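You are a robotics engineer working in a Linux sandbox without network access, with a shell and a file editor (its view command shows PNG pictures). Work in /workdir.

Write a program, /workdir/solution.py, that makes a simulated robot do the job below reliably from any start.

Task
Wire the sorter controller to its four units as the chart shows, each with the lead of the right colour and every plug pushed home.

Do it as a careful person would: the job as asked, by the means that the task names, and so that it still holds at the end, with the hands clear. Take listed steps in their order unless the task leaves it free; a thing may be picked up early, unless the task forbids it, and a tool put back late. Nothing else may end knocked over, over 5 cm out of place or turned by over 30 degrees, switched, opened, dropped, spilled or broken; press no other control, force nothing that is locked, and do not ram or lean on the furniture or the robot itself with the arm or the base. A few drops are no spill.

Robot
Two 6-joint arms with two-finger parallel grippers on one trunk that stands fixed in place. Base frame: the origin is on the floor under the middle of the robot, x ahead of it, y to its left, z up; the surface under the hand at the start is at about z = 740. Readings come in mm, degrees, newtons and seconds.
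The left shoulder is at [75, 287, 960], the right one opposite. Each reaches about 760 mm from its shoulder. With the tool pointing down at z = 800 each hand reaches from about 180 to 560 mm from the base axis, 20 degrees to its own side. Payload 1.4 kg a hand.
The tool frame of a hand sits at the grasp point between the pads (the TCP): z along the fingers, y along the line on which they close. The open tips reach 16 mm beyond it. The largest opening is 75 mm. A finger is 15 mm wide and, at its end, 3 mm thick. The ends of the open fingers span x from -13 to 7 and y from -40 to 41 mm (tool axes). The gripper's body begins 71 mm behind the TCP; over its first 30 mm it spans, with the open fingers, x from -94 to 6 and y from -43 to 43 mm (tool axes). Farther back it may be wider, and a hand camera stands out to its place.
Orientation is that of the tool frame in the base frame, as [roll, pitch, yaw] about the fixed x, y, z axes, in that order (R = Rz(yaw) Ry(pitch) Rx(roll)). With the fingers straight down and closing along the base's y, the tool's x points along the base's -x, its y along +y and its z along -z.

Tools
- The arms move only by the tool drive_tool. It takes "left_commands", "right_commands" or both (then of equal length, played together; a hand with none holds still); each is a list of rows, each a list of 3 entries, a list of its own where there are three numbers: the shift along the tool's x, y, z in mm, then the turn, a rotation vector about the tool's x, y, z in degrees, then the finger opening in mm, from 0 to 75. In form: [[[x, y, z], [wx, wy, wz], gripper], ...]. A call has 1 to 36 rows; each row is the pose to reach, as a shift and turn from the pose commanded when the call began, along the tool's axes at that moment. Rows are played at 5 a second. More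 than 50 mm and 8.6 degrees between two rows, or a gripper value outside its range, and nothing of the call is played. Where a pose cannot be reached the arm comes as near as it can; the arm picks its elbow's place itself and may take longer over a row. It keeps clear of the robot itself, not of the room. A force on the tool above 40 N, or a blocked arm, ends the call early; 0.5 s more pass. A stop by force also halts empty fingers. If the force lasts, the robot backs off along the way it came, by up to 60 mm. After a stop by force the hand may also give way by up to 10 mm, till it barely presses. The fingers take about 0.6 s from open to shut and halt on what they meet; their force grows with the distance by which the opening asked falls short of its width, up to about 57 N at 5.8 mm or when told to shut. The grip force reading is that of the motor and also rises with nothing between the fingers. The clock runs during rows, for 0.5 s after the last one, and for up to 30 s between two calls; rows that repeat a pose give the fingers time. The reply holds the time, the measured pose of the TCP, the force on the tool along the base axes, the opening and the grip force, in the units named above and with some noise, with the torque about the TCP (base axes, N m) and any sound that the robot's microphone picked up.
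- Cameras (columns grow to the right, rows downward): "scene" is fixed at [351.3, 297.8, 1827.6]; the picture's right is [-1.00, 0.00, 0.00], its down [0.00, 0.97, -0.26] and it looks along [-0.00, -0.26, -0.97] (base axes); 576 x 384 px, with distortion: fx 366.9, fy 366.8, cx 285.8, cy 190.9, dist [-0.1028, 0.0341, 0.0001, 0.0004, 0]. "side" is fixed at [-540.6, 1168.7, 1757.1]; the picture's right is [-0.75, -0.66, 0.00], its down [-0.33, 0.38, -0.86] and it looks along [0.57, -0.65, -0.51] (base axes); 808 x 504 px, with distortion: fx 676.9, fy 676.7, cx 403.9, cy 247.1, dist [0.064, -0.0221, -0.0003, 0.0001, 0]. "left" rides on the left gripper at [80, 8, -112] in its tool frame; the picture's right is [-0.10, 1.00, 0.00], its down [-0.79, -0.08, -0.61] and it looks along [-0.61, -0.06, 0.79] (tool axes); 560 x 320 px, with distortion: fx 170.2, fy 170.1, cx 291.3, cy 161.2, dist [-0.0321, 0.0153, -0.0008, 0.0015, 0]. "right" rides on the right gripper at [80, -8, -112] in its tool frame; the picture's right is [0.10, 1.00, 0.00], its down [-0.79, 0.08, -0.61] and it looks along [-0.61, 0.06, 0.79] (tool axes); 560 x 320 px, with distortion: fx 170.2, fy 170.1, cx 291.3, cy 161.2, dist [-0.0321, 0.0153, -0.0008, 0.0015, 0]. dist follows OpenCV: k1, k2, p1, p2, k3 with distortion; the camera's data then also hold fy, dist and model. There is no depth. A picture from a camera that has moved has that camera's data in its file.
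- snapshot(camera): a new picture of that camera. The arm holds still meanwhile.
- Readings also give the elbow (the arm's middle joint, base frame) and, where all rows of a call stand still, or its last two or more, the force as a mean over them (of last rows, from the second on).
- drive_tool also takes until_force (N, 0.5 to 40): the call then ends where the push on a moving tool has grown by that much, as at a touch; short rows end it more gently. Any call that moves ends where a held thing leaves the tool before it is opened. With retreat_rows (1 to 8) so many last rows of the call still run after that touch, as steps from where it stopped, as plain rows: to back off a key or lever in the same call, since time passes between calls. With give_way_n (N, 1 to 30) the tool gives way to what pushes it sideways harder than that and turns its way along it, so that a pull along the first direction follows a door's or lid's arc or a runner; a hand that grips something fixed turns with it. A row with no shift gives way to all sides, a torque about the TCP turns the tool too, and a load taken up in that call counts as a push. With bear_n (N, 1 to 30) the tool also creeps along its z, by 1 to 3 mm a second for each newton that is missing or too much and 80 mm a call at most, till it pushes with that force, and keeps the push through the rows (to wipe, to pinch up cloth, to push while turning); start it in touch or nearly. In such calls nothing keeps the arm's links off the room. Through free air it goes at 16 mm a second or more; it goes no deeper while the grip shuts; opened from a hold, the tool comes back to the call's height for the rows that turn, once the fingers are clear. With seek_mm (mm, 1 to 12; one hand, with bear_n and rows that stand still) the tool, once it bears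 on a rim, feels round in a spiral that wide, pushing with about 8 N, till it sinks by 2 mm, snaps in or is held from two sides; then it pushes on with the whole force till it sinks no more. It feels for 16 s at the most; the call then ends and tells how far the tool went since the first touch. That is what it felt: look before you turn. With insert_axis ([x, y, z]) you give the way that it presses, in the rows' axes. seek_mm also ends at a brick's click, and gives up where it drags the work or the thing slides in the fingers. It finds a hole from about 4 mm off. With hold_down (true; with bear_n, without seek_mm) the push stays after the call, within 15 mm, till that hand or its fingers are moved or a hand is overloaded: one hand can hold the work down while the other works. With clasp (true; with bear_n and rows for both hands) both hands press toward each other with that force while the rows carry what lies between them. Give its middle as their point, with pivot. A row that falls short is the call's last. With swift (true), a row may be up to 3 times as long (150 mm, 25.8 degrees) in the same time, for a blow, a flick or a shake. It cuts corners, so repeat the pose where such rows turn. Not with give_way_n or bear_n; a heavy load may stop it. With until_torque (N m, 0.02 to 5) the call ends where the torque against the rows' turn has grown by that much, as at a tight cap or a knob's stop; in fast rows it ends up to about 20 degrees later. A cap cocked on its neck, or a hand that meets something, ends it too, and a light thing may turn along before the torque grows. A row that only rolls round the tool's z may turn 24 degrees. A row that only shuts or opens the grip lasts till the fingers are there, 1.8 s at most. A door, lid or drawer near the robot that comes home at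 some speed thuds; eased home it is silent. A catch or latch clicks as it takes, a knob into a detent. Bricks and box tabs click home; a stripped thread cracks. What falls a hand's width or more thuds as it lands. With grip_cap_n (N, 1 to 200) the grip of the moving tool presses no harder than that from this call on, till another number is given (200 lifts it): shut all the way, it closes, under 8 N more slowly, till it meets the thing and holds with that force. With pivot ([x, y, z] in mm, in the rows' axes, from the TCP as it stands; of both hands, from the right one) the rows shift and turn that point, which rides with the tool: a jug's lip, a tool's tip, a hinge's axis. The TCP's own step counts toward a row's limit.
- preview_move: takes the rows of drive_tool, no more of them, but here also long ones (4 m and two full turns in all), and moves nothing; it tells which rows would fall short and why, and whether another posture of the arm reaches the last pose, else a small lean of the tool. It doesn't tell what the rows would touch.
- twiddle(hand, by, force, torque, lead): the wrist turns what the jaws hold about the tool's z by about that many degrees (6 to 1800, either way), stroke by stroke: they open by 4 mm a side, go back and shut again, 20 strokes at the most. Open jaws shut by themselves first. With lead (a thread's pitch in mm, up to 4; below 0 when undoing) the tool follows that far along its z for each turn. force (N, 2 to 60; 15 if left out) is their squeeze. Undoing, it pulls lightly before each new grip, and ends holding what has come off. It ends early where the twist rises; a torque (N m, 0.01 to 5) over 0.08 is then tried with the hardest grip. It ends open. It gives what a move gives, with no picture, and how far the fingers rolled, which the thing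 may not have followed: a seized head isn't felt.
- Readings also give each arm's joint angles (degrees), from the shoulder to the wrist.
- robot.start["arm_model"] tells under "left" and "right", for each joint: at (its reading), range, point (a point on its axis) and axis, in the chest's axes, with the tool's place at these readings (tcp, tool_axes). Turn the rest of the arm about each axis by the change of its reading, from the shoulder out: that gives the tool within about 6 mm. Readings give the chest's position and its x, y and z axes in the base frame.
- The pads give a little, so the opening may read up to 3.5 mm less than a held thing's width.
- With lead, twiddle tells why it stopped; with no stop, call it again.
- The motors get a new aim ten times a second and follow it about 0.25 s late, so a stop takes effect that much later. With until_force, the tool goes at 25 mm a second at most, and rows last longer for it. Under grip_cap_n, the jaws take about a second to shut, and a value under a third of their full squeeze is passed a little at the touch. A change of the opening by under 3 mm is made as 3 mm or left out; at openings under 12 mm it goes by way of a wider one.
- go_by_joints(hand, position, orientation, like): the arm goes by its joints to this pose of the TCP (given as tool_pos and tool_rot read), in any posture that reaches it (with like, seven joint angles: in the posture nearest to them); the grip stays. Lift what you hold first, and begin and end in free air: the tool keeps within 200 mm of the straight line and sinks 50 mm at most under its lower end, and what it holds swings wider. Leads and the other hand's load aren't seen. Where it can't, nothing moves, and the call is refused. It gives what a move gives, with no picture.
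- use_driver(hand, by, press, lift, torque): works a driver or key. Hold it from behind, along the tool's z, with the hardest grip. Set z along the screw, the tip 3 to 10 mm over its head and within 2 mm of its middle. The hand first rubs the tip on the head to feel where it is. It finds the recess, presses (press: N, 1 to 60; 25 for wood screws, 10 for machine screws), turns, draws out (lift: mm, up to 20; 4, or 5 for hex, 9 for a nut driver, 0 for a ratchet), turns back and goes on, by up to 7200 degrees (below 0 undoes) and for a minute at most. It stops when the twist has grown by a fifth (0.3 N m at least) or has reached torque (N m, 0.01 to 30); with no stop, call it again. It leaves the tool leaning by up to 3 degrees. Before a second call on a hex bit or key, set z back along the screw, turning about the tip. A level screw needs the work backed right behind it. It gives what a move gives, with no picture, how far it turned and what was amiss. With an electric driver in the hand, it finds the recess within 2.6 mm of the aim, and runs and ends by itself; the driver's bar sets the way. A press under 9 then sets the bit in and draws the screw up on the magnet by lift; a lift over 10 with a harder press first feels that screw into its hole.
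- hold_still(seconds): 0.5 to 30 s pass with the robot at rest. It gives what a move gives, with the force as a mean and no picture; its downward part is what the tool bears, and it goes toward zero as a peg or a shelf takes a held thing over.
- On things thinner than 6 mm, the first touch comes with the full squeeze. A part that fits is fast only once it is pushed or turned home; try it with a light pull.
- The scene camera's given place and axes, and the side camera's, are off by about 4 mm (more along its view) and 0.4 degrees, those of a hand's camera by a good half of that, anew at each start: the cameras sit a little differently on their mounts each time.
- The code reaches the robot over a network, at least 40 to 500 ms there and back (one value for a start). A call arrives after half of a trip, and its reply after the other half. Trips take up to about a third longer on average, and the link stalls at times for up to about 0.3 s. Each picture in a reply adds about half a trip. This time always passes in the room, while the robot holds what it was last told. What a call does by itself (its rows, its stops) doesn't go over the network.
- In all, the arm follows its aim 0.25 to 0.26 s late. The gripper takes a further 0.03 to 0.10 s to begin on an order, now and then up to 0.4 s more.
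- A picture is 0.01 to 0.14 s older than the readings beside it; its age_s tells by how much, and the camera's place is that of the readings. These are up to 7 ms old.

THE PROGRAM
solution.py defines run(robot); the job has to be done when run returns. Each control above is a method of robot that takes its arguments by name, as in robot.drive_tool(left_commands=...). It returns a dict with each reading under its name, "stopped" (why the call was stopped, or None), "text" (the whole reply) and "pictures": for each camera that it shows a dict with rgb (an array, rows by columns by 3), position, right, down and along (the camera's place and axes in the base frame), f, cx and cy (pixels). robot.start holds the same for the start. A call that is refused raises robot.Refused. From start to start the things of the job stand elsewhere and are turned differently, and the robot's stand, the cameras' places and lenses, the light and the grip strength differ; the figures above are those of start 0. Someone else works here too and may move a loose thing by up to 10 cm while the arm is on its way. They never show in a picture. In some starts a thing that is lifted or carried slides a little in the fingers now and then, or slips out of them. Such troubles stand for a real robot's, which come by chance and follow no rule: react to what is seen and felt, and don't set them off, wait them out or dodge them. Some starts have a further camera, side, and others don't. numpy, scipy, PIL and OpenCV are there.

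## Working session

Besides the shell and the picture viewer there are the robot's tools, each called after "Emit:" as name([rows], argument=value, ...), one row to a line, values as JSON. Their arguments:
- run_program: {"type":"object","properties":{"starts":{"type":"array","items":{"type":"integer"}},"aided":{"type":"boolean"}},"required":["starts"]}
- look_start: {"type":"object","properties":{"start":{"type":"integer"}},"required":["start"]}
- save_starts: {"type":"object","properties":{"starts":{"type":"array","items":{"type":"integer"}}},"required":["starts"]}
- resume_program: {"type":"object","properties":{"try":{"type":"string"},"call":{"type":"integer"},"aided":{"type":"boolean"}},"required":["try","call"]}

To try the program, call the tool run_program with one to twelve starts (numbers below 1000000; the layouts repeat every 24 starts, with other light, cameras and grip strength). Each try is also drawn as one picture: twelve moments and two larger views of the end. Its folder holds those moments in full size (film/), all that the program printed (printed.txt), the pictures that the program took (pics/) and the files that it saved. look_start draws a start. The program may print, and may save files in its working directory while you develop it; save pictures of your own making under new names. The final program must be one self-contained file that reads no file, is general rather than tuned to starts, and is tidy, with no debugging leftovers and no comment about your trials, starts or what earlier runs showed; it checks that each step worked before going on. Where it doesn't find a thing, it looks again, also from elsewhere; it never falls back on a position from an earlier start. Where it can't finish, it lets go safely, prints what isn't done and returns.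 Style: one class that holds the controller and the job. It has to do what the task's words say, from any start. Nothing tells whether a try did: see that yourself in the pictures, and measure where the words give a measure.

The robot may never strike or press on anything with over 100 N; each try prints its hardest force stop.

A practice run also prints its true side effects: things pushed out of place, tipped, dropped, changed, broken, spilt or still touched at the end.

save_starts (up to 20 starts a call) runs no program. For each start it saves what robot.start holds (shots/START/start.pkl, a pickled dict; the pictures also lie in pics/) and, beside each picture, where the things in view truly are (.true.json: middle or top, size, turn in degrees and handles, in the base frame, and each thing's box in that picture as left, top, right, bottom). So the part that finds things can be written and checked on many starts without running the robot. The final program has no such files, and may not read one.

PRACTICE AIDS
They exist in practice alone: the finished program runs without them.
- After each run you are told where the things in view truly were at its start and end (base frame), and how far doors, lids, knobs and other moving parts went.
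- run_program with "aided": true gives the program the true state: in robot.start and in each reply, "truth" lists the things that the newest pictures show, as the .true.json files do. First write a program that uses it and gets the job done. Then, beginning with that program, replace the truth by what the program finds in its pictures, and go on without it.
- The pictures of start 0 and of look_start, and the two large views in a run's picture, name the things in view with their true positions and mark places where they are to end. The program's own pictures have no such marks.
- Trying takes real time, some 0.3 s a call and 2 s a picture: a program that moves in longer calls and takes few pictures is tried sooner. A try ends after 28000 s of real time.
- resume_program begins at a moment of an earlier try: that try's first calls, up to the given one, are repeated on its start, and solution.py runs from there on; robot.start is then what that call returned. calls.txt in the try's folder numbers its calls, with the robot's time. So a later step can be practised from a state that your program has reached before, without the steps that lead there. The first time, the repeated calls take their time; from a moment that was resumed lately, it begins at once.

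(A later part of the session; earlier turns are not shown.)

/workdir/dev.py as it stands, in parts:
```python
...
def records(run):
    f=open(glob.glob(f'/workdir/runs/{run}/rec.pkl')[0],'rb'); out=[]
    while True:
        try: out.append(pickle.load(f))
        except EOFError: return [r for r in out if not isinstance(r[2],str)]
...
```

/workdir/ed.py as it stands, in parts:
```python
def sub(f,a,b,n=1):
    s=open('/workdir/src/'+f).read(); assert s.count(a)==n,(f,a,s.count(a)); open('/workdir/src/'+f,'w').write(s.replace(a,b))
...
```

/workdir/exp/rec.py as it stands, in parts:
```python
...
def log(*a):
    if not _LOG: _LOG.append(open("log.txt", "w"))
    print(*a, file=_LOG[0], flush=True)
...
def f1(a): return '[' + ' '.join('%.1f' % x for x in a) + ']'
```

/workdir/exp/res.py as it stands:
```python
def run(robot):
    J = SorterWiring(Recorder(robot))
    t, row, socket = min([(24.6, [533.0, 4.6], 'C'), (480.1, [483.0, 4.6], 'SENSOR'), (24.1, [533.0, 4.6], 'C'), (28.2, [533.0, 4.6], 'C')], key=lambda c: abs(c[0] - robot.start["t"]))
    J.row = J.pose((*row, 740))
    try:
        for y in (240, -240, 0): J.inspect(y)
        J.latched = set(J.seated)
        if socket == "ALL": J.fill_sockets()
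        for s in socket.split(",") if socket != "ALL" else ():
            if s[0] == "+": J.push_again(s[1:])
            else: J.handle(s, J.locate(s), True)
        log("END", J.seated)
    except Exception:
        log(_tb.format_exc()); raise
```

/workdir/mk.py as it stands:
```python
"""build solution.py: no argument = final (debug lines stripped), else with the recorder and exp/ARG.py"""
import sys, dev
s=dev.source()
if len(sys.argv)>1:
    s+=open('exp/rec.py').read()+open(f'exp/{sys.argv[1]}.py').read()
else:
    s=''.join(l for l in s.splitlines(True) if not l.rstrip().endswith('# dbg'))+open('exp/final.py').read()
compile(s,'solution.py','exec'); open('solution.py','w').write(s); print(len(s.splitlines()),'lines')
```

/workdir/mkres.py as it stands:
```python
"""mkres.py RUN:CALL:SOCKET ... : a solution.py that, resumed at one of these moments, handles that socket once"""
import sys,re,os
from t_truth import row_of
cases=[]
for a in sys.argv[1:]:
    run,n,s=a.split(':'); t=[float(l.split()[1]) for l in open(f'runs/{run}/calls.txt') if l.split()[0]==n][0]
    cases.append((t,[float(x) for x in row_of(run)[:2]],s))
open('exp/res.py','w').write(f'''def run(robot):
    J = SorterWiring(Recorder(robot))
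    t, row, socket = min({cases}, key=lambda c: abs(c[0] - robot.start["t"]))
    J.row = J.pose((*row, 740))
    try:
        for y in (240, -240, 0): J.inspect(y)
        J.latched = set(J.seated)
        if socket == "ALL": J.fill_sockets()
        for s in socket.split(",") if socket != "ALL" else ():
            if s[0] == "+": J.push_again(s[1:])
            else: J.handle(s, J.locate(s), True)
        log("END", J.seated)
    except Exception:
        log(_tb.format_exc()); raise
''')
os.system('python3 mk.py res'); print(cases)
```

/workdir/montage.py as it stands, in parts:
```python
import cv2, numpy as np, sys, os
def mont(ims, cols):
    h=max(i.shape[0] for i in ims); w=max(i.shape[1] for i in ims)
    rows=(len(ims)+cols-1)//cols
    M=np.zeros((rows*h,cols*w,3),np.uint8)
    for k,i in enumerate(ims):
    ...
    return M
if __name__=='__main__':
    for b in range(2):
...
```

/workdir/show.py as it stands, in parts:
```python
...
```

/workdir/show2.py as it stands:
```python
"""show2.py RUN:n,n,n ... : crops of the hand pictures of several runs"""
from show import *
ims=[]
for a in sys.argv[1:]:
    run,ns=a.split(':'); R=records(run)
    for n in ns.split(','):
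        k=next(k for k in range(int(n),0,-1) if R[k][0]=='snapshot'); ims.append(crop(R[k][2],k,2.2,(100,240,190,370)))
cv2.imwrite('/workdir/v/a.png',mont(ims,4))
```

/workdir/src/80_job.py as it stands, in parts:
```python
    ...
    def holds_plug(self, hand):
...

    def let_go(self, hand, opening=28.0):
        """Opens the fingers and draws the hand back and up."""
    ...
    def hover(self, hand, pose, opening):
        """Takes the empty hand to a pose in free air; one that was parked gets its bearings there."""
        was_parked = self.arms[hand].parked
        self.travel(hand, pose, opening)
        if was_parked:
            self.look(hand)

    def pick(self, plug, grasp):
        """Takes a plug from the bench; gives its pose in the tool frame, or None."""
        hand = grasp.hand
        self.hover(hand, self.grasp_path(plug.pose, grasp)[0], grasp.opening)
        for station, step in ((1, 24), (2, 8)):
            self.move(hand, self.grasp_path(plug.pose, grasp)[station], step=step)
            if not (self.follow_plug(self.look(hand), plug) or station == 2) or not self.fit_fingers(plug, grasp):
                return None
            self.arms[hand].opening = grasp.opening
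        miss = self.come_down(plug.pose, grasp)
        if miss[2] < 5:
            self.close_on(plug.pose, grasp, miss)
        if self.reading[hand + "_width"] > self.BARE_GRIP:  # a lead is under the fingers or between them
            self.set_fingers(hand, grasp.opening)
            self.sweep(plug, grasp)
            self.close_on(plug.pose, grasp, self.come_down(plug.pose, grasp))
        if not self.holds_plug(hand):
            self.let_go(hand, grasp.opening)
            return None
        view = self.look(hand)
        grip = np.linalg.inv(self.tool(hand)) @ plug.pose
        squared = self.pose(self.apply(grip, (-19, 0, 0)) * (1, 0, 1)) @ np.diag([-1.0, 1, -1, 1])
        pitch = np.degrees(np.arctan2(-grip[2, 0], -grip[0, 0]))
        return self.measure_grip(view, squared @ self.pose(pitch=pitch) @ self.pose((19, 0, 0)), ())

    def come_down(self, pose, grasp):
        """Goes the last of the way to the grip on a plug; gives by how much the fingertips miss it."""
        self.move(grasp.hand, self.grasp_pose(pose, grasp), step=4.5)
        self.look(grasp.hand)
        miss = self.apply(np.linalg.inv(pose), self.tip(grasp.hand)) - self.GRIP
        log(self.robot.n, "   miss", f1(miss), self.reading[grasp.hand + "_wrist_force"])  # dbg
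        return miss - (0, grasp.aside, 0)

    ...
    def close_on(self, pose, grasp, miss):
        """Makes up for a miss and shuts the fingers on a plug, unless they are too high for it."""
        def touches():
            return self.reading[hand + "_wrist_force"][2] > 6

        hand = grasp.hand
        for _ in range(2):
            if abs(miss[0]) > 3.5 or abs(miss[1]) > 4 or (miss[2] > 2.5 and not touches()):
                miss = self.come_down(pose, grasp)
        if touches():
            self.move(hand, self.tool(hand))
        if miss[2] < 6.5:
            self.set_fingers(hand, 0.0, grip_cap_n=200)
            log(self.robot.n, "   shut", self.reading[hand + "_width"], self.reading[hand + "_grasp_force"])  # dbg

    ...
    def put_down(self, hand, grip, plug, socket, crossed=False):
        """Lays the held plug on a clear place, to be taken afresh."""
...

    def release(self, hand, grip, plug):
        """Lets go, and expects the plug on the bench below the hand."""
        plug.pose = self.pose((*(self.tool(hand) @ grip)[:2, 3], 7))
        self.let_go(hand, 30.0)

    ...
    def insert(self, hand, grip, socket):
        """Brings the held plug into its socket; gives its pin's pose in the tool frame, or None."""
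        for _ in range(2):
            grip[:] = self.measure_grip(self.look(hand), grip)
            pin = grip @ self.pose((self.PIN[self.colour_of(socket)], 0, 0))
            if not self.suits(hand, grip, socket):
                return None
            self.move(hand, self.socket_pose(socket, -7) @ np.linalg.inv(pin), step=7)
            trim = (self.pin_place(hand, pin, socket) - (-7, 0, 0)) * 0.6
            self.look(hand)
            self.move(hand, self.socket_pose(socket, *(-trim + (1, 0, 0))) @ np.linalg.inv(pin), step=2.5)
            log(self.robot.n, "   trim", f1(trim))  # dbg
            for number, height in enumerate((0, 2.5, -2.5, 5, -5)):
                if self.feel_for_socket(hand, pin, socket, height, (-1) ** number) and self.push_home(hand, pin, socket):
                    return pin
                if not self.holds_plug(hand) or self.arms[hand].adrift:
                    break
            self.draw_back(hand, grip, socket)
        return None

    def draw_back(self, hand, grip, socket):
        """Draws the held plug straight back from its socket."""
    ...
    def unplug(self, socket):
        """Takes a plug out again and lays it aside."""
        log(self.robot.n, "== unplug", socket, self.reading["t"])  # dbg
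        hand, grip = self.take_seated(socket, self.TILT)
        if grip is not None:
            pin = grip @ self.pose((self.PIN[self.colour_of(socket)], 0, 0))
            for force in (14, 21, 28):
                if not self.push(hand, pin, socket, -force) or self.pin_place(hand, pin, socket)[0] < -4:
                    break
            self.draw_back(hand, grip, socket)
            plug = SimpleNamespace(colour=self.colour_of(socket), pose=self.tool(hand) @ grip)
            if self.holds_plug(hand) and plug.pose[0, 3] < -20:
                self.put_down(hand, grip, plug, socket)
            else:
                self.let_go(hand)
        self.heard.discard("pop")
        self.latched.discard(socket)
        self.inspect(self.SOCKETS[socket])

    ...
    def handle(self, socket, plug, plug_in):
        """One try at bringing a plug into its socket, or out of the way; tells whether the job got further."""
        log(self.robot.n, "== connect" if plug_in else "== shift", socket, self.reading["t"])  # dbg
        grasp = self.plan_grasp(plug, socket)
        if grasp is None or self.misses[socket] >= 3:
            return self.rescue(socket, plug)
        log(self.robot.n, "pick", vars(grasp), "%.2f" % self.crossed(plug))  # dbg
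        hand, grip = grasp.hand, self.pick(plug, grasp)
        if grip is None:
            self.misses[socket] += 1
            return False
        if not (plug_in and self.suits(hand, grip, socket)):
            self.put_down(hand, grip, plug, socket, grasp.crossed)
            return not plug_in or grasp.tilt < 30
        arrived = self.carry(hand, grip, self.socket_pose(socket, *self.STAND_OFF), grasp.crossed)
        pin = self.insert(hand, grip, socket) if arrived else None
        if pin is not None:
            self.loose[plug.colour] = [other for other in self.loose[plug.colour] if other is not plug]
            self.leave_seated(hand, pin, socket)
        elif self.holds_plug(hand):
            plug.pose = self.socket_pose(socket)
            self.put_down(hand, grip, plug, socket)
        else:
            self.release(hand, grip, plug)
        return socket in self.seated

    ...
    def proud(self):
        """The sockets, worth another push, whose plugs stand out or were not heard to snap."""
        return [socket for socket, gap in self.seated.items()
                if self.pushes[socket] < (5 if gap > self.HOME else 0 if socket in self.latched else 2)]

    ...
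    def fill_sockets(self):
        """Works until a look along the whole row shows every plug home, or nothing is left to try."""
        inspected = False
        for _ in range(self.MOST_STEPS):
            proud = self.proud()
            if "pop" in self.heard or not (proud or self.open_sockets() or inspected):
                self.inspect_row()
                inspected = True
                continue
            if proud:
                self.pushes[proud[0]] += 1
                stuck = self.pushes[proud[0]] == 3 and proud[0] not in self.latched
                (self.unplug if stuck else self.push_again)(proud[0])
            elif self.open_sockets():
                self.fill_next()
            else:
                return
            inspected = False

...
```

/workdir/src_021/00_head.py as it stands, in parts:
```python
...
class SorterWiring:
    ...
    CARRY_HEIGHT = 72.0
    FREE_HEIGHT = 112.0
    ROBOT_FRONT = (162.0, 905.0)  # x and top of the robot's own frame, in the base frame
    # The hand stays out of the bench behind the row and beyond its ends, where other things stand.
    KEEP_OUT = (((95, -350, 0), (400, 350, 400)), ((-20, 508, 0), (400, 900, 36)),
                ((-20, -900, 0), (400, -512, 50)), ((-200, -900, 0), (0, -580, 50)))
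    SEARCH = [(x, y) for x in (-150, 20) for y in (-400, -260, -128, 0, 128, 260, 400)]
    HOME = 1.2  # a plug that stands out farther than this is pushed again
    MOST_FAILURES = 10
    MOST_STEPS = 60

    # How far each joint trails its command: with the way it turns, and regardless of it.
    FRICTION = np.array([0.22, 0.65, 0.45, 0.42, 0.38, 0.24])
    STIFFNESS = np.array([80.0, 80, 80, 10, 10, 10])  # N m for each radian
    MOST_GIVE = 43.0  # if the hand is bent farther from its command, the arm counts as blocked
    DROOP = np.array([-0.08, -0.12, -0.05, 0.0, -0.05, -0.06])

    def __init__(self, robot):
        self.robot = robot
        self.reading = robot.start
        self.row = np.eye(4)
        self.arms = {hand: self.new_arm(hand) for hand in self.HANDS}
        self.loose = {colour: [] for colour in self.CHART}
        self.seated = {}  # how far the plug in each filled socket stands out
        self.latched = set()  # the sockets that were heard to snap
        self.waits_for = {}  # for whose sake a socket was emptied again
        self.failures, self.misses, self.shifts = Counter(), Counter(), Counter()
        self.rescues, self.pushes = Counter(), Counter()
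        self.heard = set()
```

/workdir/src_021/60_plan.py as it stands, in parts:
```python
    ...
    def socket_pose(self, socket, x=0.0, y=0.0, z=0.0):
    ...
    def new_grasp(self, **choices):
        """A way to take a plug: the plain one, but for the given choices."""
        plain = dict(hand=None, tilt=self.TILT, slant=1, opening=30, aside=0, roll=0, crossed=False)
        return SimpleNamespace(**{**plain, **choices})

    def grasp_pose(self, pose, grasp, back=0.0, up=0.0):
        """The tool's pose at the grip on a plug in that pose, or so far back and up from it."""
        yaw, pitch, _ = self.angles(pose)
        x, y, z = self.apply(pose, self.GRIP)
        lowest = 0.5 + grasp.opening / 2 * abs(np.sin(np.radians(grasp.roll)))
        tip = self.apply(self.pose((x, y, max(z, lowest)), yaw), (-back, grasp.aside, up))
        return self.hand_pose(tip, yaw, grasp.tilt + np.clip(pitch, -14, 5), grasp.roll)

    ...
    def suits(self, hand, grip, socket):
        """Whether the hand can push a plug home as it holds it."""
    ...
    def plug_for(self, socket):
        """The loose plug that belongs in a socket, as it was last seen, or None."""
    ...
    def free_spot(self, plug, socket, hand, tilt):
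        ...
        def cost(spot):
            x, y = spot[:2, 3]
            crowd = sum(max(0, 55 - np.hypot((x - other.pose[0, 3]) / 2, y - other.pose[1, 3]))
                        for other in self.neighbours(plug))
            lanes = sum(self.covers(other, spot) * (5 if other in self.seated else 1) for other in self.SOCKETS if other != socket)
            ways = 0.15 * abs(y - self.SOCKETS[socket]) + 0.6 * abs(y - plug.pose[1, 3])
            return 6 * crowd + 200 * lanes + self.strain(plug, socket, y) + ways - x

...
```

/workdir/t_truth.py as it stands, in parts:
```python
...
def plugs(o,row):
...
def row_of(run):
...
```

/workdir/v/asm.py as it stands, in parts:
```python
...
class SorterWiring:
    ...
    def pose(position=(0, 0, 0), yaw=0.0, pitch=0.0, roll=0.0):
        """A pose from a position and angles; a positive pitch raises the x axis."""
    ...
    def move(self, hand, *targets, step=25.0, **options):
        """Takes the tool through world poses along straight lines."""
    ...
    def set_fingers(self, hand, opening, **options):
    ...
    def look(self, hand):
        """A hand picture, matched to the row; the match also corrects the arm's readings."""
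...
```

```bash
cd /workdir && cat ed.py && python3 - <<'EOF'
from ed import *
sub('00_head.py','''        self.rescues, self.pushes = Counter(), Counter()
''','''        self.rescues, self.pushes = Counter(), Counter()
        self.tried_at = {socket: [] for socket in self.SOCKETS}  # where its plug lay at earlier tries
''')
sub('00_head.py','''    MOST_FAILURES = 10
''','''    MOST_FAILURES = 10
    MOST_PUSHES = 8
''')
sub('60_plan.py','opening=30, aside=0, roll=0, crossed=False)','opening=30, aside=0, lift=0, roll=0, crossed=False)')
sub('60_plan.py','(-back, grasp.aside, up))','(-back, grasp.aside, up + grasp.lift))')
sub('60_plan.py','''            return 6 * crowd + 200 * lanes''','''            again = sum(max(0, 50 - np.hypot(x - place[0], y - place[1])) for place in self.tried_at[socket])
            return 6 * crowd + 3 * again + 200 * lanes''')
sub('80_job.py','''            self.close_on(plug.pose, grasp, self.come_down(plug.pose, grasp))
        if not self.holds_plug(hand):
            self.let_go(hand, grasp.opening)
''','''            self.close_on(plug.pose, grasp, self.come_down(plug.pose, grasp))
        if self.reading[hand + "_width"] > self.BARE_GRIP:  # it lies alongside; the fingers can shut above it
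            self.set_fingers(hand, grasp.opening)
            grasp.lift = 6
            self.close_on(plug.pose, grasp, self.come_down(plug.pose, grasp))
        if not self.holds_plug(hand) or self.reading[hand + "_width"] > self.BARE_GRIP:
            self.let_go(hand, grasp.opening)
''')
sub('80_job.py','return miss - (0, grasp.aside, 0)','return miss - (0, grasp.aside, grasp.lift)')
sub('80_job.py','        if miss[2] < 6.5:\n','        if miss[2] < (3 if grasp.lift else 6.5):\n')
sub('80_job.py','''            self.look(hand)
            self.move(hand, self.socket_pose(socket, *(-trim''','''            log(self.robot.n, "   trim", f1(trim))  # dbg
            if np.abs(trim).max() > 8:  # a lead holds the hand back
                self.draw_back(hand, grip, socket)
                return None
            self.look(hand)
            self.move(hand, self.socket_pose(socket, *(-trim''')
sub('80_job.py','''step=2.5)
            log(self.robot.n, "   trim", f1(trim))  # dbg
''','''step=2.5)
''')
sub('80_job.py','''    def release(self, hand, grip, plug):''','''    def lay_aside(self, hand, grip, socket):
        """Lays down the plug that is held before its socket, clear of any lead that it may have dragged along."""
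        plug = self.plug_for(socket) if False else None

    def release(self, hand, grip, plug):''') if False else None
sub('80_job.py','''                self.put_down(hand, grip, plug, socket)
            else:
                self.let_go(hand)''','''                self.put_down(hand, grip, plug, socket, crossed=True)
            else:
                self.let_go(hand)''')
sub('80_job.py','''            plug.pose = self.socket_pose(socket)
            self.put_down(hand, grip, plug, socket)
''','''            self.misses[socket] += 2
            plug.pose = self.socket_pose(socket)
            self.put_down(hand, grip, plug, socket, crossed=True)
''')
sub('80_job.py','''        if grasp is None or self.misses[socket] >= 3:''','''        self.tried_at[socket].append(plug.pose[:2, 3].copy())
        if grasp is None or self.misses[socket] + grasp.crossed >= 3:''')
sub('80_job.py','''        if not (plug_in and self.suits(hand, grip, socket)):''','''        if grasp.lift or not (plug_in and self.suits(hand, grip, socket)):''')
sub('80_job.py','(5 if gap > self.HOME else','(self.MOST_PUSHES if gap > self.HOME else')
sub('80_job.py','stuck = self.pushes[proud[0]] == 3 and','stuck = self.pushes[proud[0]] % 3 == 0 and')
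EOF
python3 mkres.py 038_start30:91:ALL 038_start30:146:ALL 038_start55:62:ALL 031_start34:92:ALL 038_start55:141:ALL; sed -n 140,150p runs/038_start30/calls.txt | cut -c1-100
```

```text
def sub(f,a,b,n=1):
    s=open('/workdir/src/'+f).read(); assert s.count(a)==n,(f,a,s.count(a)); open('/workdir/src/'+f,'w').write(s.replace(a,b))
def cut(f,start,end,new):
    s=open('/workdir/src/'+f).read(); a=s.index(start); b=s.index(end,a); open('/workdir/src/'+f,'w').write(s[:a]+new+s[b:])
1628 lines
[(140.2, [533.0, 54.6], 'ALL'), (243.6, [533.0, 54.6], 'ALL'), (116.0, [483.0, 4.6], 'ALL'), (141.1, [483.0, 4.6], 'ALL'), (277.4, [483.0, 4.6], 'ALL')]
140 233.4 s drive_tool
141 237.0 s drive_tool
142 238.1 s drive_tool
143 239.9 s drive_tool
144 241.9 s drive_tool
145 243.5 s drive_tool
146 243.6 s snapshot
147 245.7 s drive_tool
148 247.3 s drive_tool
149 247.4 s snapshot
150 249.3 s drive_tool
```

```bash
cd /workdir && sed -i 's/J.latched = set(J.seated)/J.latched = {{s for s in J.seated if J.seated[s] < 1.2}}/' mkres.py && python3 mkres.py 038_start30:91:A 038_start30:146:ALL 038_start55:62:ALL 031_start34:92:ALL 038_start55:141:ALL
```

```text
1628 lines
[(140.2, [533.0, 54.6], 'A'), (243.6, [533.0, 54.6], 'ALL'), (116.0, [483.0, 4.6], 'ALL'), (141.1, [483.0, 4.6], 'ALL'), (277.4, [483.0, 4.6], 'ALL')]
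```

Emit:
resume_program(try="038_start30", call=91, aided=true)

```text
start 30: the program ran to its end; ended at 221 s after 52 calls; force stops 1, the hardest at 40 N; side effects: none; picture: runs/039_start30/film.png
truly, at the start (base frame, mm): yellow lead middle [382.0, 256.0, 744.0]; yellow plug middle [441.0, 459.0, 747.0], turned -84.0 degrees; yellow plug middle [493.0, 78.0, 747.0], turned -80.0 degrees; red lead middle [386.0, 250.0, 744.0]; red plug middle [447.0, 382.0, 747.0], turned -100.0 degrees; red plug middle [465.0, 120.0, 747.0], turned -79.0 degrees; white lead middle [315.0, -177.0, 729.0]; white plug middle [389.0, 21.0, 748.0], turned -85.0 degrees; white plug middle [410.0, -367.0, 747.0], turned -89.0 degrees; blue lead middle [408.0, -162.0, 743.0]; blue plug middle [495.0, -29.0, 747.0], turned -99.0 degrees; blue plug middle [448.0, -315.0, 747.0], turned -99.0 degrees
truly, at the end (base frame, mm): yellow lead middle [423.0, 167.0, 778.0]; yellow plug middle [423.0, 334.0, 747.0], turned -64.0 degrees; yellow plug middle [525.0, 80.0, 778.0], turned -91.0 degrees; red lead middle [435.0, 113.0, 763.0]; red plug middle [373.0, 268.0, 747.0], turned -24.0 degrees; red plug middle [523.0, -20.0, 778.0], turned -92.0 degrees; white lead middle [395.0, -60.0, 750.0]; white plug middle [524.0, 130.0, 778.0], turned -90.0 degrees; white plug middle [396.0, -295.0, 747.0], turned -128.0 degrees; blue lead middle [429.0, -109.0, 752.0]; blue plug middle [525.0, 30.0, 778.0], turned -90.0 degrees; blue plug middle [441.0, -272.0, 747.0], turned -114.0 degrees; bearing ball middle [447.0, -563.0, 761.0], turned -90.0 degrees; bearing ball middle [447.0, -605.0, 761.0], turned -90.0 degrees; bearing ball middle [489.0, -563.0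, 761.0], turned -90.0 degrees; bearing ball middle [489.0, -605.0, 761.0], turned -90.0 degrees
```

Emit:
resume_program(try="038_start30", call=146, aided=true)

```text
start 30: the program ran to its end; ended at 1011 s after 416 calls; force stops 1, the hardest at 40 N; side effects: none; picture: runs/040_start30/film.png
truly, at the start (base frame, mm): yellow lead middle [382.0, 256.0, 744.0]; yellow plug middle [441.0, 459.0, 747.0], turned -84.0 degrees; yellow plug middle [493.0, 78.0, 747.0], turned -80.0 degrees; red lead middle [386.0, 250.0, 744.0]; red plug middle [447.0, 382.0, 747.0], turned -100.0 degrees; red plug middle [465.0, 120.0, 747.0], turned -79.0 degrees; white lead middle [315.0, -177.0, 729.0]; white plug middle [389.0, 21.0, 748.0], turned -85.0 degrees; white plug middle [410.0, -367.0, 747.0], turned -89.0 degrees; blue lead middle [408.0, -162.0, 743.0]; blue plug middle [495.0, -29.0, 747.0], turned -99.0 degrees; blue plug middle [448.0, -315.0, 747.0], turned -99.0 degrees
truly, at the end (base frame, mm): yellow lead middle [441.0, 215.0, 771.0]; yellow plug middle [525.0, 345.0, 778.0], turned -90.0 degrees; yellow plug middle [525.0, 79.0, 778.0], turned -89.0 degrees; red lead middle [466.0, 116.0, 768.0]; red plug middle [524.0, 240.0, 778.0], turned -90.0 degrees; red plug middle [523.0, -20.0, 778.0], turned -90.0 degrees; white lead middle [397.0, 1.0, 756.0]; white plug middle [523.0, 130.0, 778.0], turned -92.0 degrees; white plug middle [524.0, -130.0, 778.0], turned -90.0 degrees; blue lead middle [449.0, -102.0, 758.0]; blue plug middle [525.0, 30.0, 778.0], turned -90.0 degrees; blue plug middle [525.0, -235.0, 778.0], turned -90.0 degrees; sorting cup middle [543.0, -485.0, 762.0], turned -90.0 degrees; wiring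 chart middle [796.0, 14.0, 873.0], turned -92.0 degrees; scrap tray middle [608.0, 630.0, 755.0], turned -90.0 degrees; bearing ball middle [489.0, -563.0, 761.0], turned -90.0 degrees
```

Emit:
resume_program(try="038_start55", call=62, aided=true)

```text
start 55: the program ran to its end; ended at 514 s after 221 calls; force stops 0; side effects: none; picture: runs/041_start55/film.png
truly, at the start (base frame, mm): yellow lead middle [379.0, 231.0, 744.0]; yellow plug middle [496.0, 415.0, 747.0], turned -99.0 degrees; yellow plug middle [432.0, 31.0, 747.0], turned -99.0 degrees; red lead middle [357.0, 239.0, 743.0]; red plug middle [391.0, 393.0, 747.0], turned -79.0 degrees; red plug middle [446.0, 108.0, 747.0], turned -79.0 degrees; white lead middle [293.0, -195.0, 743.0]; white plug middle [412.0, -17.0, 747.0], turned -100.0 degrees; white plug middle [346.0, -402.0, 747.0], turned -100.0 degrees; blue lead middle [407.0, -260.0, 743.0]; blue plug middle [430.0, -103.0, 747.0], turned -74.0 degrees; blue plug middle [509.0, -382.0, 747.0], turned -74.0 degrees
truly, at the end (base frame, mm): yellow lead middle [384.0, 177.0, 757.0]; yellow plug middle [475.0, 295.0, 778.0], turned -90.0 degrees; yellow plug middle [475.0, 30.0, 778.0], turned -89.0 degrees; red lead middle [394.0, 61.0, 763.0]; red plug middle [474.0, 190.0, 777.0], turned -90.0 degrees; red plug middle [474.0, -70.0, 778.0], turned -90.0 degrees; white lead middle [347.0, -53.0, 754.0]; white plug middle [474.0, 80.0, 778.0], turned -90.0 degrees; white plug middle [474.0, -180.0, 778.0], turned -90.0 degrees; blue lead middle [399.0, -152.0, 759.0]; blue plug middle [475.0, -20.0, 778.0], turned -90.0 degrees; blue plug middle [475.0, -285.0, 778.0], turned -90.0 degrees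; sorting cup middle [493.0, -535.0, 762.0], turned -90.0 degrees; scrap tray middle [558.0, 580.0, 755.0], turned -90.0 degrees; hand wheel middle [368.0, 785.0, 748.0], turned -90.0 degrees; bearing ball middle [439.0, -613.0, 761.0], turned -90.0 degrees
```

Emit:
resume_program(try="031_start34", call=92, aided=true)

```text
start 34: the program ran to its end; ended at 713 s after 332 calls; force stops 0; side effects: none; picture: runs/042_start34/film.png
truly, at the start (base frame, mm): yellow lead middle [331.0, 230.0, 744.0]; yellow plug middle [404.0, 431.0, 747.0], turned -85.0 degrees; yellow plug middle [435.0, 43.0, 747.0], turned -87.0 degrees; red lead middle [330.0, 236.0, 744.0]; red plug middle [407.0, 376.0, 747.0], turned -94.0 degrees; red plug middle [376.0, 84.0, 748.0], turned -97.0 degrees; white lead middle [399.0, -204.0, 743.0]; white plug middle [450.0, 4.0, 747.0], turned -80.0 degrees; white plug middle [520.0, -380.0, 747.0], turned -80.0 degrees; blue lead middle [369.0, -274.0, 744.0]; blue plug middle [436.0, -131.0, 747.0], turned -92.0 degrees; blue plug middle [431.0, -420.0, 747.0], turned -91.0 degrees
truly, at the end (base frame, mm): yellow lead middle [393.0, 103.0, 764.0]; yellow plug middle [474.0, 294.0, 778.0], turned -87.0 degrees; yellow plug middle [475.0, 30.0, 778.0], turned -90.0 degrees; red lead middle [401.0, 72.0, 768.0]; red plug middle [474.0, 190.0, 778.0], turned -91.0 degrees; red plug middle [474.0, -70.0, 778.0], turned -92.0 degrees; white lead middle [356.0, -68.0, 757.0]; white plug middle [474.0, 79.0, 778.0], turned -89.0 degrees; white plug middle [473.0, -180.0, 777.0], turned -91.0 degrees; blue lead middle [397.0, -154.0, 758.0]; blue plug middle [475.0, -21.0, 778.0], turned -87.0 degrees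; blue plug middle [475.0, -285.0, 778.0], turned -93.0 degrees; sorting cup middle [493.0, -535.0, 762.0], turned -90.0 degrees; scrap tray middle [558.0, 580.0, 755.0], turned -90.0 degrees; bearing ball middle [439.0, -613.0, 761.0], turned -90.0 degrees; bearing ball middle [397.0, -613.0, 761.0], turned -90.0 degrees
```

```bash
cd /workdir && ls runs | tail -4; python3 sm.py '039*' '04*'
```

```text
039_start30
040_start30
041_start55
042_start34
039_start30 
 15 A: l SWEEP STOP(stopped in row 1 (left hand)) w14.8 f f p22! 
END {'B': np.float64(-0.06827616424268967), 'C': np.float64(0.1264656356866567), 'D': np.float64(0.32994561973495706), 'A': np.float64(0.6385631304239894)}
040_start30 seatA,1.6,0.92,1.00 
 9 push again A: w15.2 p22 p27 p31 seatA,1.8,0.75,0.34 
 23 push again A: w15.2 p22 p27 p31 seatA,1.9,0.80,0.35 
 37 unplug A: w15.2 p-14 put[-28,80 seatA,6.2,0.31,-1.00 
 84 GATES: l w15.2 STOP(stopped in row 2 (left hand)) f 
 108 SENSOR: haul left 3 pinch3.5 
 126 COUNTER: r[38,1,30,0,0] w14.8 f p22 f p22 f p22 p27! 
 157 SENSOR: l w13.3 f f f f f f f f f f put[-28,320 
 196 A: lX w14.8 pitch13 f p22 p27! seatA,-0.4,0.79,-0.34 225BELT ok, 
 250 GATES: l w14.8 f f f f f f f f f f put[-28,185 
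 288 SENSOR: l[3,0,26,2,-12] w13.3 put[-28,340 
 308 SENSOR: l w15.2 pitch-4 f f f f p22 f f f p22 f f f put[-28,340 347GATES ok, 
 373 SENSOR: haul left 3 pinch3.9 388SENSOR ok, 
END {'B': np.float64(0.5075200123435565), 'C': np.float64(0.20980613832680609), 'D': np.float64(0.3209477210038273), 'COUNTER': np.float64(0.905533865142477), 'A': np.float64(0.8609365320408898), 'BELT': np.float64(0.23496113259242093), 'GATES': np.float64(0.3969162627769065), 'SENSOR': np.float64(0.640342759402432)}
041_start55 30BELT[31,0,34,0,0] ok, 
 54 A: r[12,0,34,0,0] STOP(out of reach) STOP(out of reach) SWEEP STOP(out of reach) STOP(out of reach) STOP(out of reach) STOP(out of reach) STOP(out of reach) STOP(out of reach) STOP(out of reach) 
 84 A: r[12,0,34,0,0] 95A[38,1,34,0,12] ok, 119C ok, 144COUNTER ok, 170SENSOR ok, 193GATESX ok, 
END {'B': np.float64(0.6891564864190591), 'D': np.float64(0.21557845484714086), 'BELT': np.float64(-0.3632481810114143), 'A': np.float64(0.2503763593238452), 'C': np.float64(0.26214674334551863), 'COUNTER': np.float64(0.2771087872898677), 'SENSOR': np.float64(0.1751302325024617), 'GATES': np.float64(0.9551754329562243)}
042_start34 18COUNTER ok, 
 42 D: l[38,1,34,0,-12]X SWEEP- w14.9 put[-28,-75 72D ok, 
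 105 GATES: l[38,0,34,0,0] w15.2 f p22 f f p22 f f p22 p27! 
 139 SENSOR: l[38,1,34,0,-12] 
 145 BELT: rX w14.9 STOP(stopped in row 11 (right han) 
 162 SENSOR: l[38,1,34,0,-12] 
 170 BELT: rX SWEEP w14.9 f p22! 
 202 SENSOR: l[38,1,30,0,-12] SWEEP- 
 229 SENSOR: haul left 8 pinch0.0 pinch0.0 pinch0.0 
 247 SENSOR: l[38,1,34,0,-12] w15.2 pitch-7 f p22 f f p22 p27 seatSENSOR,4.9,0.48,1.00 
 276 push again SENSOR: w15.2 p22 p27 p31 seatSENSOR,2.7,0.75,1.00 
 290 push again SENSOR: w15.2 p22 p27 p31 seatA,3.2,0.84,1.00 
 311 push again A: w14.9 p22 
END {'A': np.float64(-0.09932780861327267), 'B': np.float64(-0.45707550220703297), 'C': np.float64(0.6196616967287412), 'COUNTER': np.float64(-0.05293878120078756), 'D': np.float64(-0.3687879186962846), 'GATES': np.float64(-0.5647181948365202), 'BELT': np.float64(0.5526258250244276), 'SENSOR': np.float64(0.6653113273374159)}
```

```bash
cd /workdir && cat t_truth.py | head -50; awk '$1>=245 && $1<=332' runs/042_start34/log.txt | cut -c1-170; python3 t_truth.py 042_start34 y 255 332 | cut -c1-150
```

```text
"""true plug places (front, heading, pitch; row frame) whenever they change"""
from dev import *
import sys
rows=pickle.load(open('v/rows.pkl','rb'))
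def plugs(o,row):
    out=[]
    for t in o.get('truth',[]):
        if 'plug' in t['name']:
            c=t['name'].split()[0]; a=np.radians(t['yaw']+90); p=np.radians(t["tilt"]-90); d=np.array([np.cos(a)*np.cos(p),np.sin(a)*np.cos(p),np.sin(p)])
            f=np.array(t['centre'])-(row[0],row[1],740)+d*(28-(10 if c in('white','red') else 13))/2
            out.append((c,f,(t['yaw']+270)%360-180,t["tilt"]-90))
    return out
def row_of(run):
    s=int(run.split('start')[1].split('_')[0])%24; return rows[s]
if __name__=='__main__':
    run=sys.argv[1]; R=records(run); row=row_of(run); cols=sys.argv[2]; lo,hi=(int(sys.argv[3]),int(sys.argv[4])) if len(sys.argv)>3 else (0,9999)
    last=[]
    for n,(name,kw,o) in enumerate(R):
        if isinstance(o,str): continue
        new=[]
        for c,f,a,p in plugs(o,row):
            if c[0] not in cols: continue
            if not any(c==c2 and np.abs(f-f2).max()<1.3 and abs(a-a2)<2.5 for c2,f2,a2,p2 in last):
                new.append('%s(%.0f,%.0f,%.0f|%d,%d)'%(c[0],*f,a,p))
                same=[i for i,x in enumerate(last) if x[0]==c]
                if len(same)>=2: last.pop(min(same,key=lambda i:np.linalg.norm(last[i][1]-f)))
                last.append((c,f,a,p))
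        if new and lo<=n<=hi: print(n,*new,end=' ; ')
    print()
247 view left [-98.5 274.3 114.4] 0.79 y*2.0(-11,279,50,0)
247 == connect SENSOR 559.5
247 pick {'hand': 'left', 'tilt': 38, 'slant': 1, 'opening': 34, 'aside': 0, 'lift': 0, 'roll': -12, 'crossed': np.False_} 0.00
250    follow 0.74 [-12.3 279.4 6.9][50.1 -0.2 -0.4]0.65 [-12.0 280.3 6.7][40.2 -0.5 0.1]0.78 1.91
252    follow 0.77 [-10.7 278.1 7.1][39.1 -0.9 -0.4]0.61 [-10.2 280.0 6.7][49.1 -0.1 0.1]0.57 1.62
254    miss [-6.1 -1.7 3.9] [-1.5, -1.3, 2.5]
256    miss [-6.3 -1.6 3.6] [-4.2, -0.3, 4.3]
258    miss [-6.3 -1.4 3.6] [-4.3, -0.9, 5.4]
259    shut 15.2 57.0
260    grip [-0.1 0.0 1.1] [-0.2 0.2 0.0] 0.65 tip [-28.7 1.4 -3.9] row 0.79
260    suits [14.1 33.9 96.3]
262    grip [0.2 0.0 1.9] [-0.1 -7.0 -0.1] 0.81 tip [-28.0 1.0 -9.2] row 0.58
262    suits [19.4 28.5 88.1]
263    trim [-3.6 -4.6 -1.6]
266    feel 0 [-2.4 -2.8 -2.7] [0.1 0.6 4.8]
267    push 22 0 [1.1 -2.4 3.1] set()
268    feel 2.5 [1.1 -2.4 3.1] [0.9 -5.7 3.6]
269    feel -2.5 [0.9 -5.7 3.6] [2.1 -0.4 2.0]
270    push 22 0 [6.6 -3.4 2.1] set()
271    push 27 0 [6.9 -2.2 1.7] set()
276    seat SENSOR 4.9 0.48 1.00 row 0.75
276 == push again SENSOR 616.0
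281    miss [-3.0 -2.9 -1.2] [-1.5, 0.1, 1.0]
282    shut 15.2 56.8
283    push 22 0 [12.3 -0.8 -0.1] set()
284    push 27 0 [13.2 -0.5 -0.2] set()
285    push 31 0 [14.0 1.6 0.0] set()
290    seat SENSOR 2.7 0.75 1.00 row 0.74
290 == push again SENSOR 641.0
295    miss [-3.0 -3.5 -0.6] [-1.6, -0.3, 1.1]
296    shut 15.2 56.9
297    push 22 0 [10.6 -1.2 0.1] set()
298    push 27 0 [12.0 -0.9 0.4] set()
299    push 31 0 [13.5 -0.6 0.3] set()
304    seat SENSOR 0.8 0.93 1.00 row 0.75
306    seat SENSOR 0.7 0.85 1.00 row 0.72
306    seat GATES -0.6 0.87 1.00 row 0.72
308    seat A 3.2 0.84 1.00 row 0.71
308    seat B -0.2 0.90 1.00 row 0.71
308    seat C 0.5 0.87 1.00 row 0.71
308    seat D -0.5 0.92 1.00 row 0.71
311    seat BELT 0.5 0.87 1.00 row 0.73
311    seat COUNTER 0.1 0.80 0.00 row 0.73
311 == push again A 678.6
318    miss [-2.0 -3.4 0.9] [-1.2, 0.3, 1.5]
319    shut 14.9 57.0
320    push 22 0 [10.7 1.6 0.2] set()
325    seat GATES -0.2 0.83 1.00 row 0.74
325    seat A -0.0 0.87 1.00 row 0.74
325    seat B -0.4 0.94 1.00 row 0.74
327    seat SENSOR 0.7 0.90 1.00 row 0.70
327    seat GATES -0.6 0.81 1.00 row 0.70
329    seat A -0.1 0.88 1.00 row 0.72
329    seat B -0.5 0.93 1.00 row 0.72
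329    seat C 0.6 0.85 1.00 row 0.72
329    seat D -0.4 0.86 1.00 row 0.72
332    seat BELT 0.6 0.88 1.00 row 0.76
332    seat COUNTER -0.1 0.95 0.00 row 0.76
259 y(-14,280,10|42,-14) ; 261 y(-44,283,34|3,-14) ; 263 y(-26,283,35|2,-8) ; 265 y(-15,288,35|2,-8) ; 266 y(-13,292,42|1,-6) ; 267 y(-12,290,41|3,-7)
```

```bash
cd /workdir && python3 - <<'EOF'
from t_truth import *
run='042_start34'; R=records(run); row=row_of(run); print(row,len(R))
for n,(name,kw,o) in enumerate(R):
    if isinstance(o,str) or n<266: continue
    for c,f,a,p in plugs(o,row):
        if c=='yellow' and f[1]>200: print(n,name,np.round(f,1),round(a,1),round(p,1), o.get('heard'))
EOF
python3 show2.py 042_start34:260,262,276,281,290,304,327,250
```

```text
(483, 4.6) 333
266 drive_tool [-12.5 291.5  42.2] 1.0 -6 None
267 drive_tool [-11.6 289.8  41.1] 3.0 -7 None
268 drive_tool [-12.6 288.   41.1] 5.0 -7 None
269 drive_tool [-10.5 289.5  39.2] 1.0 -6 None
270 drive_tool [ -6.6 289.8  39. ] 3.0 -8 None
271 drive_tool [ -6.6 289.8  39. ] 3.0 -8 None
272 drive_tool [ -6.6 289.8  39. ] 3.0 -8 None
273 drive_tool [ -6.6 289.3  38.6] 7.0 -3 None
274 drive_tool [ -6.6 289.3  38.6] 7.0 -3 None
275 drive_tool [ -6.6 289.3  38.6] 7.0 -3 None
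276 snapshot [ -6.6 289.3  38.6] 7.0 -3 None
277 drive_tool [ -6.6 289.3  38.6] 7.0 -3 None
278 drive_tool [ -6.6 289.3  38.6] 7.0 -3 None
279 snapshot [ -6.6 289.3  38.6] 7.0 -3 None
280 drive_tool [ -6.6 289.3  38.6] 7.0 -3 None
281 snapshot [ -6.6 289.3  38.6] 7.0 -3 None
282 drive_tool [ -6.5 289.8  38.6] 3.0 -3 None
283 drive_tool [ -4.5 289.8  38.6] 3.0 -3 None
284 drive_tool [ -4.5 289.8  38.6] 3.0 -3 None
285 drive_tool [ -3.5 289.8  38.6] 3.0 -3 None
286 drive_tool [ -3.5 289.8  38.6] 3.0 -3 None
287 drive_tool [ -4.5 289.9  38.7] 4.0 -2 None
288 drive_tool [ -4.5 289.9  38.7] 4.0 -2 None
289 drive_tool [ -4.5 289.9  38.7] 4.0 -2 None
290 snapshot [ -4.5 289.9  38.7] 4.0 -2 None
291 drive_tool [ -4.5 289.9  38.7] 4.0 -2 None
292 drive_tool [ -4.5 289.9  38.7] 4.0 -2 None
293 snapshot [ -4.5 289.9  38.7] 4.0 -2 None
294 drive_tool [ -4.5 289.9  38.7] 4.0 -2 None
295 snapshot [ -4.5 289.9  38.7] 4.0 -2 None
296 drive_tool [ -4.5 289.8  38.7] 3.0 -2 None
297 drive_tool [ -4.5 289.9  37.7] 4.0 -2 None
298 drive_tool [ -2.5 289.8  37.7] 3.0 -2 None
299 drive_tool [ -1.5 289.8  37.7] 3.0 -2 None
300 drive_tool [ -1.5 289.8  37.7] 3.0 -2 None
301 drive_tool [ -1.5 289.8  37.9] 3.0 -1 None
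302 drive_tool [ -1.5 289.8  37.9] 3.0 -1 None
303 drive_tool [ -1.5 289.8  37.9] 3.0 -1 None
304 snapshot [ -1.5 289.8  37.9] 3.0 -1 None
305 drive_tool [ -1.5 289.8  37.9] 3.0 -1 None
306 snapshot [ -1.5 289.8  37.9] 3.0 -1 None
307 drive_tool [ -1.5 289.8  37.9] 3.0 -1 None
308 snapshot [ -1.5 289.8  37.9] 3.0 -1 None
309 drive_tool [ -1.5 289.8  37.9] 3.0 -1 None
310 drive_tool [ -1.5 289.8  37.9] 3.0 -1 None
311 snapshot [ -1.5 289.8  37.9] 3.0 -1 None
312 drive_tool [ -1.5 289.8  37.9] 3.0 -1 None
313 drive_tool [ -1.5 289.8  37.9] 3.0 -1 None
314 snapshot [ -1.5 289.8  37.9] 3.0 -1 None
315 drive_tool [ -1.5 289.8  37.9] 3.0 -1 None
316 snapshot [ -1.5 289.8  37.9] 3.0 -1 None
317 drive_tool [ -1.5 289.8  37.9] 3.0 -1 None
318 snapshot [ -1.5 289.8  37.9] 3.0 -1 None
319 drive_tool [ -1.5 289.8  37.9] 3.0 -1 None
320 drive_tool [ -1.5 289.8  37.9] 3.0 -1 None
321 drive_tool [ -1.5 289.8  37.9] 3.0 -1 None
322 drive_tool [ -1.5 289.8  37.9] 3.0 -1 None
323 drive_tool [ -1.5 289.8  37.9] 3.0 -1 None
324 drive_tool [ -1.5 289.8  37.9] 3.0 -1 None
325 snapshot [ -1.5 289.8  37.9] 3.0 -1 None
326 drive_tool [ -1.5 289.8  37.9] 3.0 -1 None
327 snapshot [ -1.5 289.8  37.9] 3.0 -1 None
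328 drive_tool [ -1.5 289.8  37.9] 3.0 -1 None
329 snapshot [ -1.5 289.8  37.9] 3.0 -1 None
330 drive_tool [ -1.5 289.8  37.9] 3.0 -1 None
331 drive_tool [ -1.5 289.8  37.9] 3.0 -1 None
332 snapshot [ -1.5 289.8  37.9] 3.0 -1 None
```

View /workdir/v/a.png

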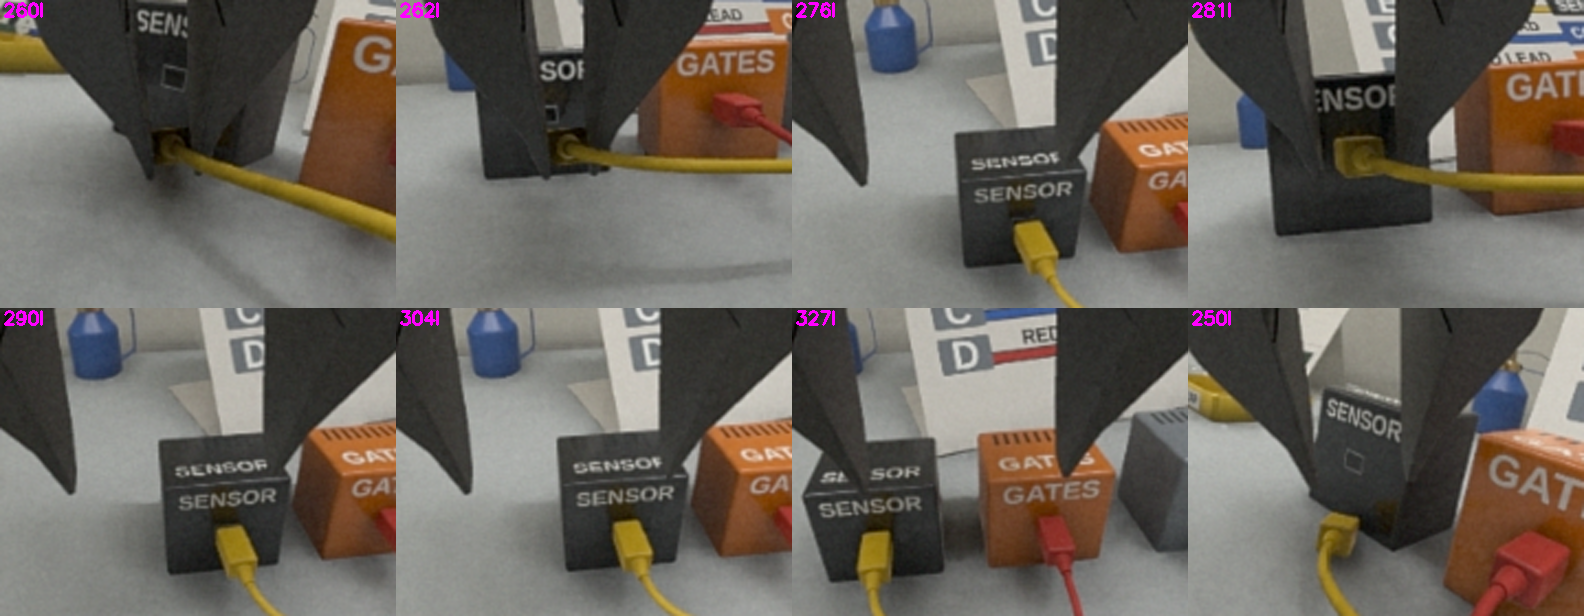

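```bash
cd /workdir && cat show.py | head -40; python3 show.py 042_start34 9 18 42 72 105 139 162 202 229 247 308 329 f
```

```text
"""show.py RUN n1 n2 ... : crops of the hand pictures of a recorded run"""
from dev import *
from montage import mont
import sys
def crop(o,n,K=3,box=(75,215,200,380)):
    c,p=list(o['pictures'].items())[0]; im=p['rgb'][...,::-1]
    if c in('left','right'): im=im[::-1,::-1]
    if box: im=im[box[0]:box[1],box[2]:box[3]]
    im=cv2.resize(np.uint8(255*(im/255.)**.8),None,fx=K,fy=K,interpolation=cv2.INTER_CUBIC); cv2.putText(im,f'{n}{c[0]}',(3,16),0,.6,(255,0,255),2); return im
if __name__=='__main__':
    R=records(sys.argv[1]); full='f' in sys.argv; ns=[int(a) for a in sys.argv[2:] if a!='f']
    near=lambda n:next(k for k in range(n,0,-1) if R[k][0]=='snapshot')
    ims=[crop(R[near(n)][2],near(n),1,None) if full else crop(R[near(n)][2],near(n),2.5,(100,240,190,370)) for n in ns]
    cv2.imwrite('/workdir/v/a.png',mont(ims,min(len(ims),3 if full else 4)))
```

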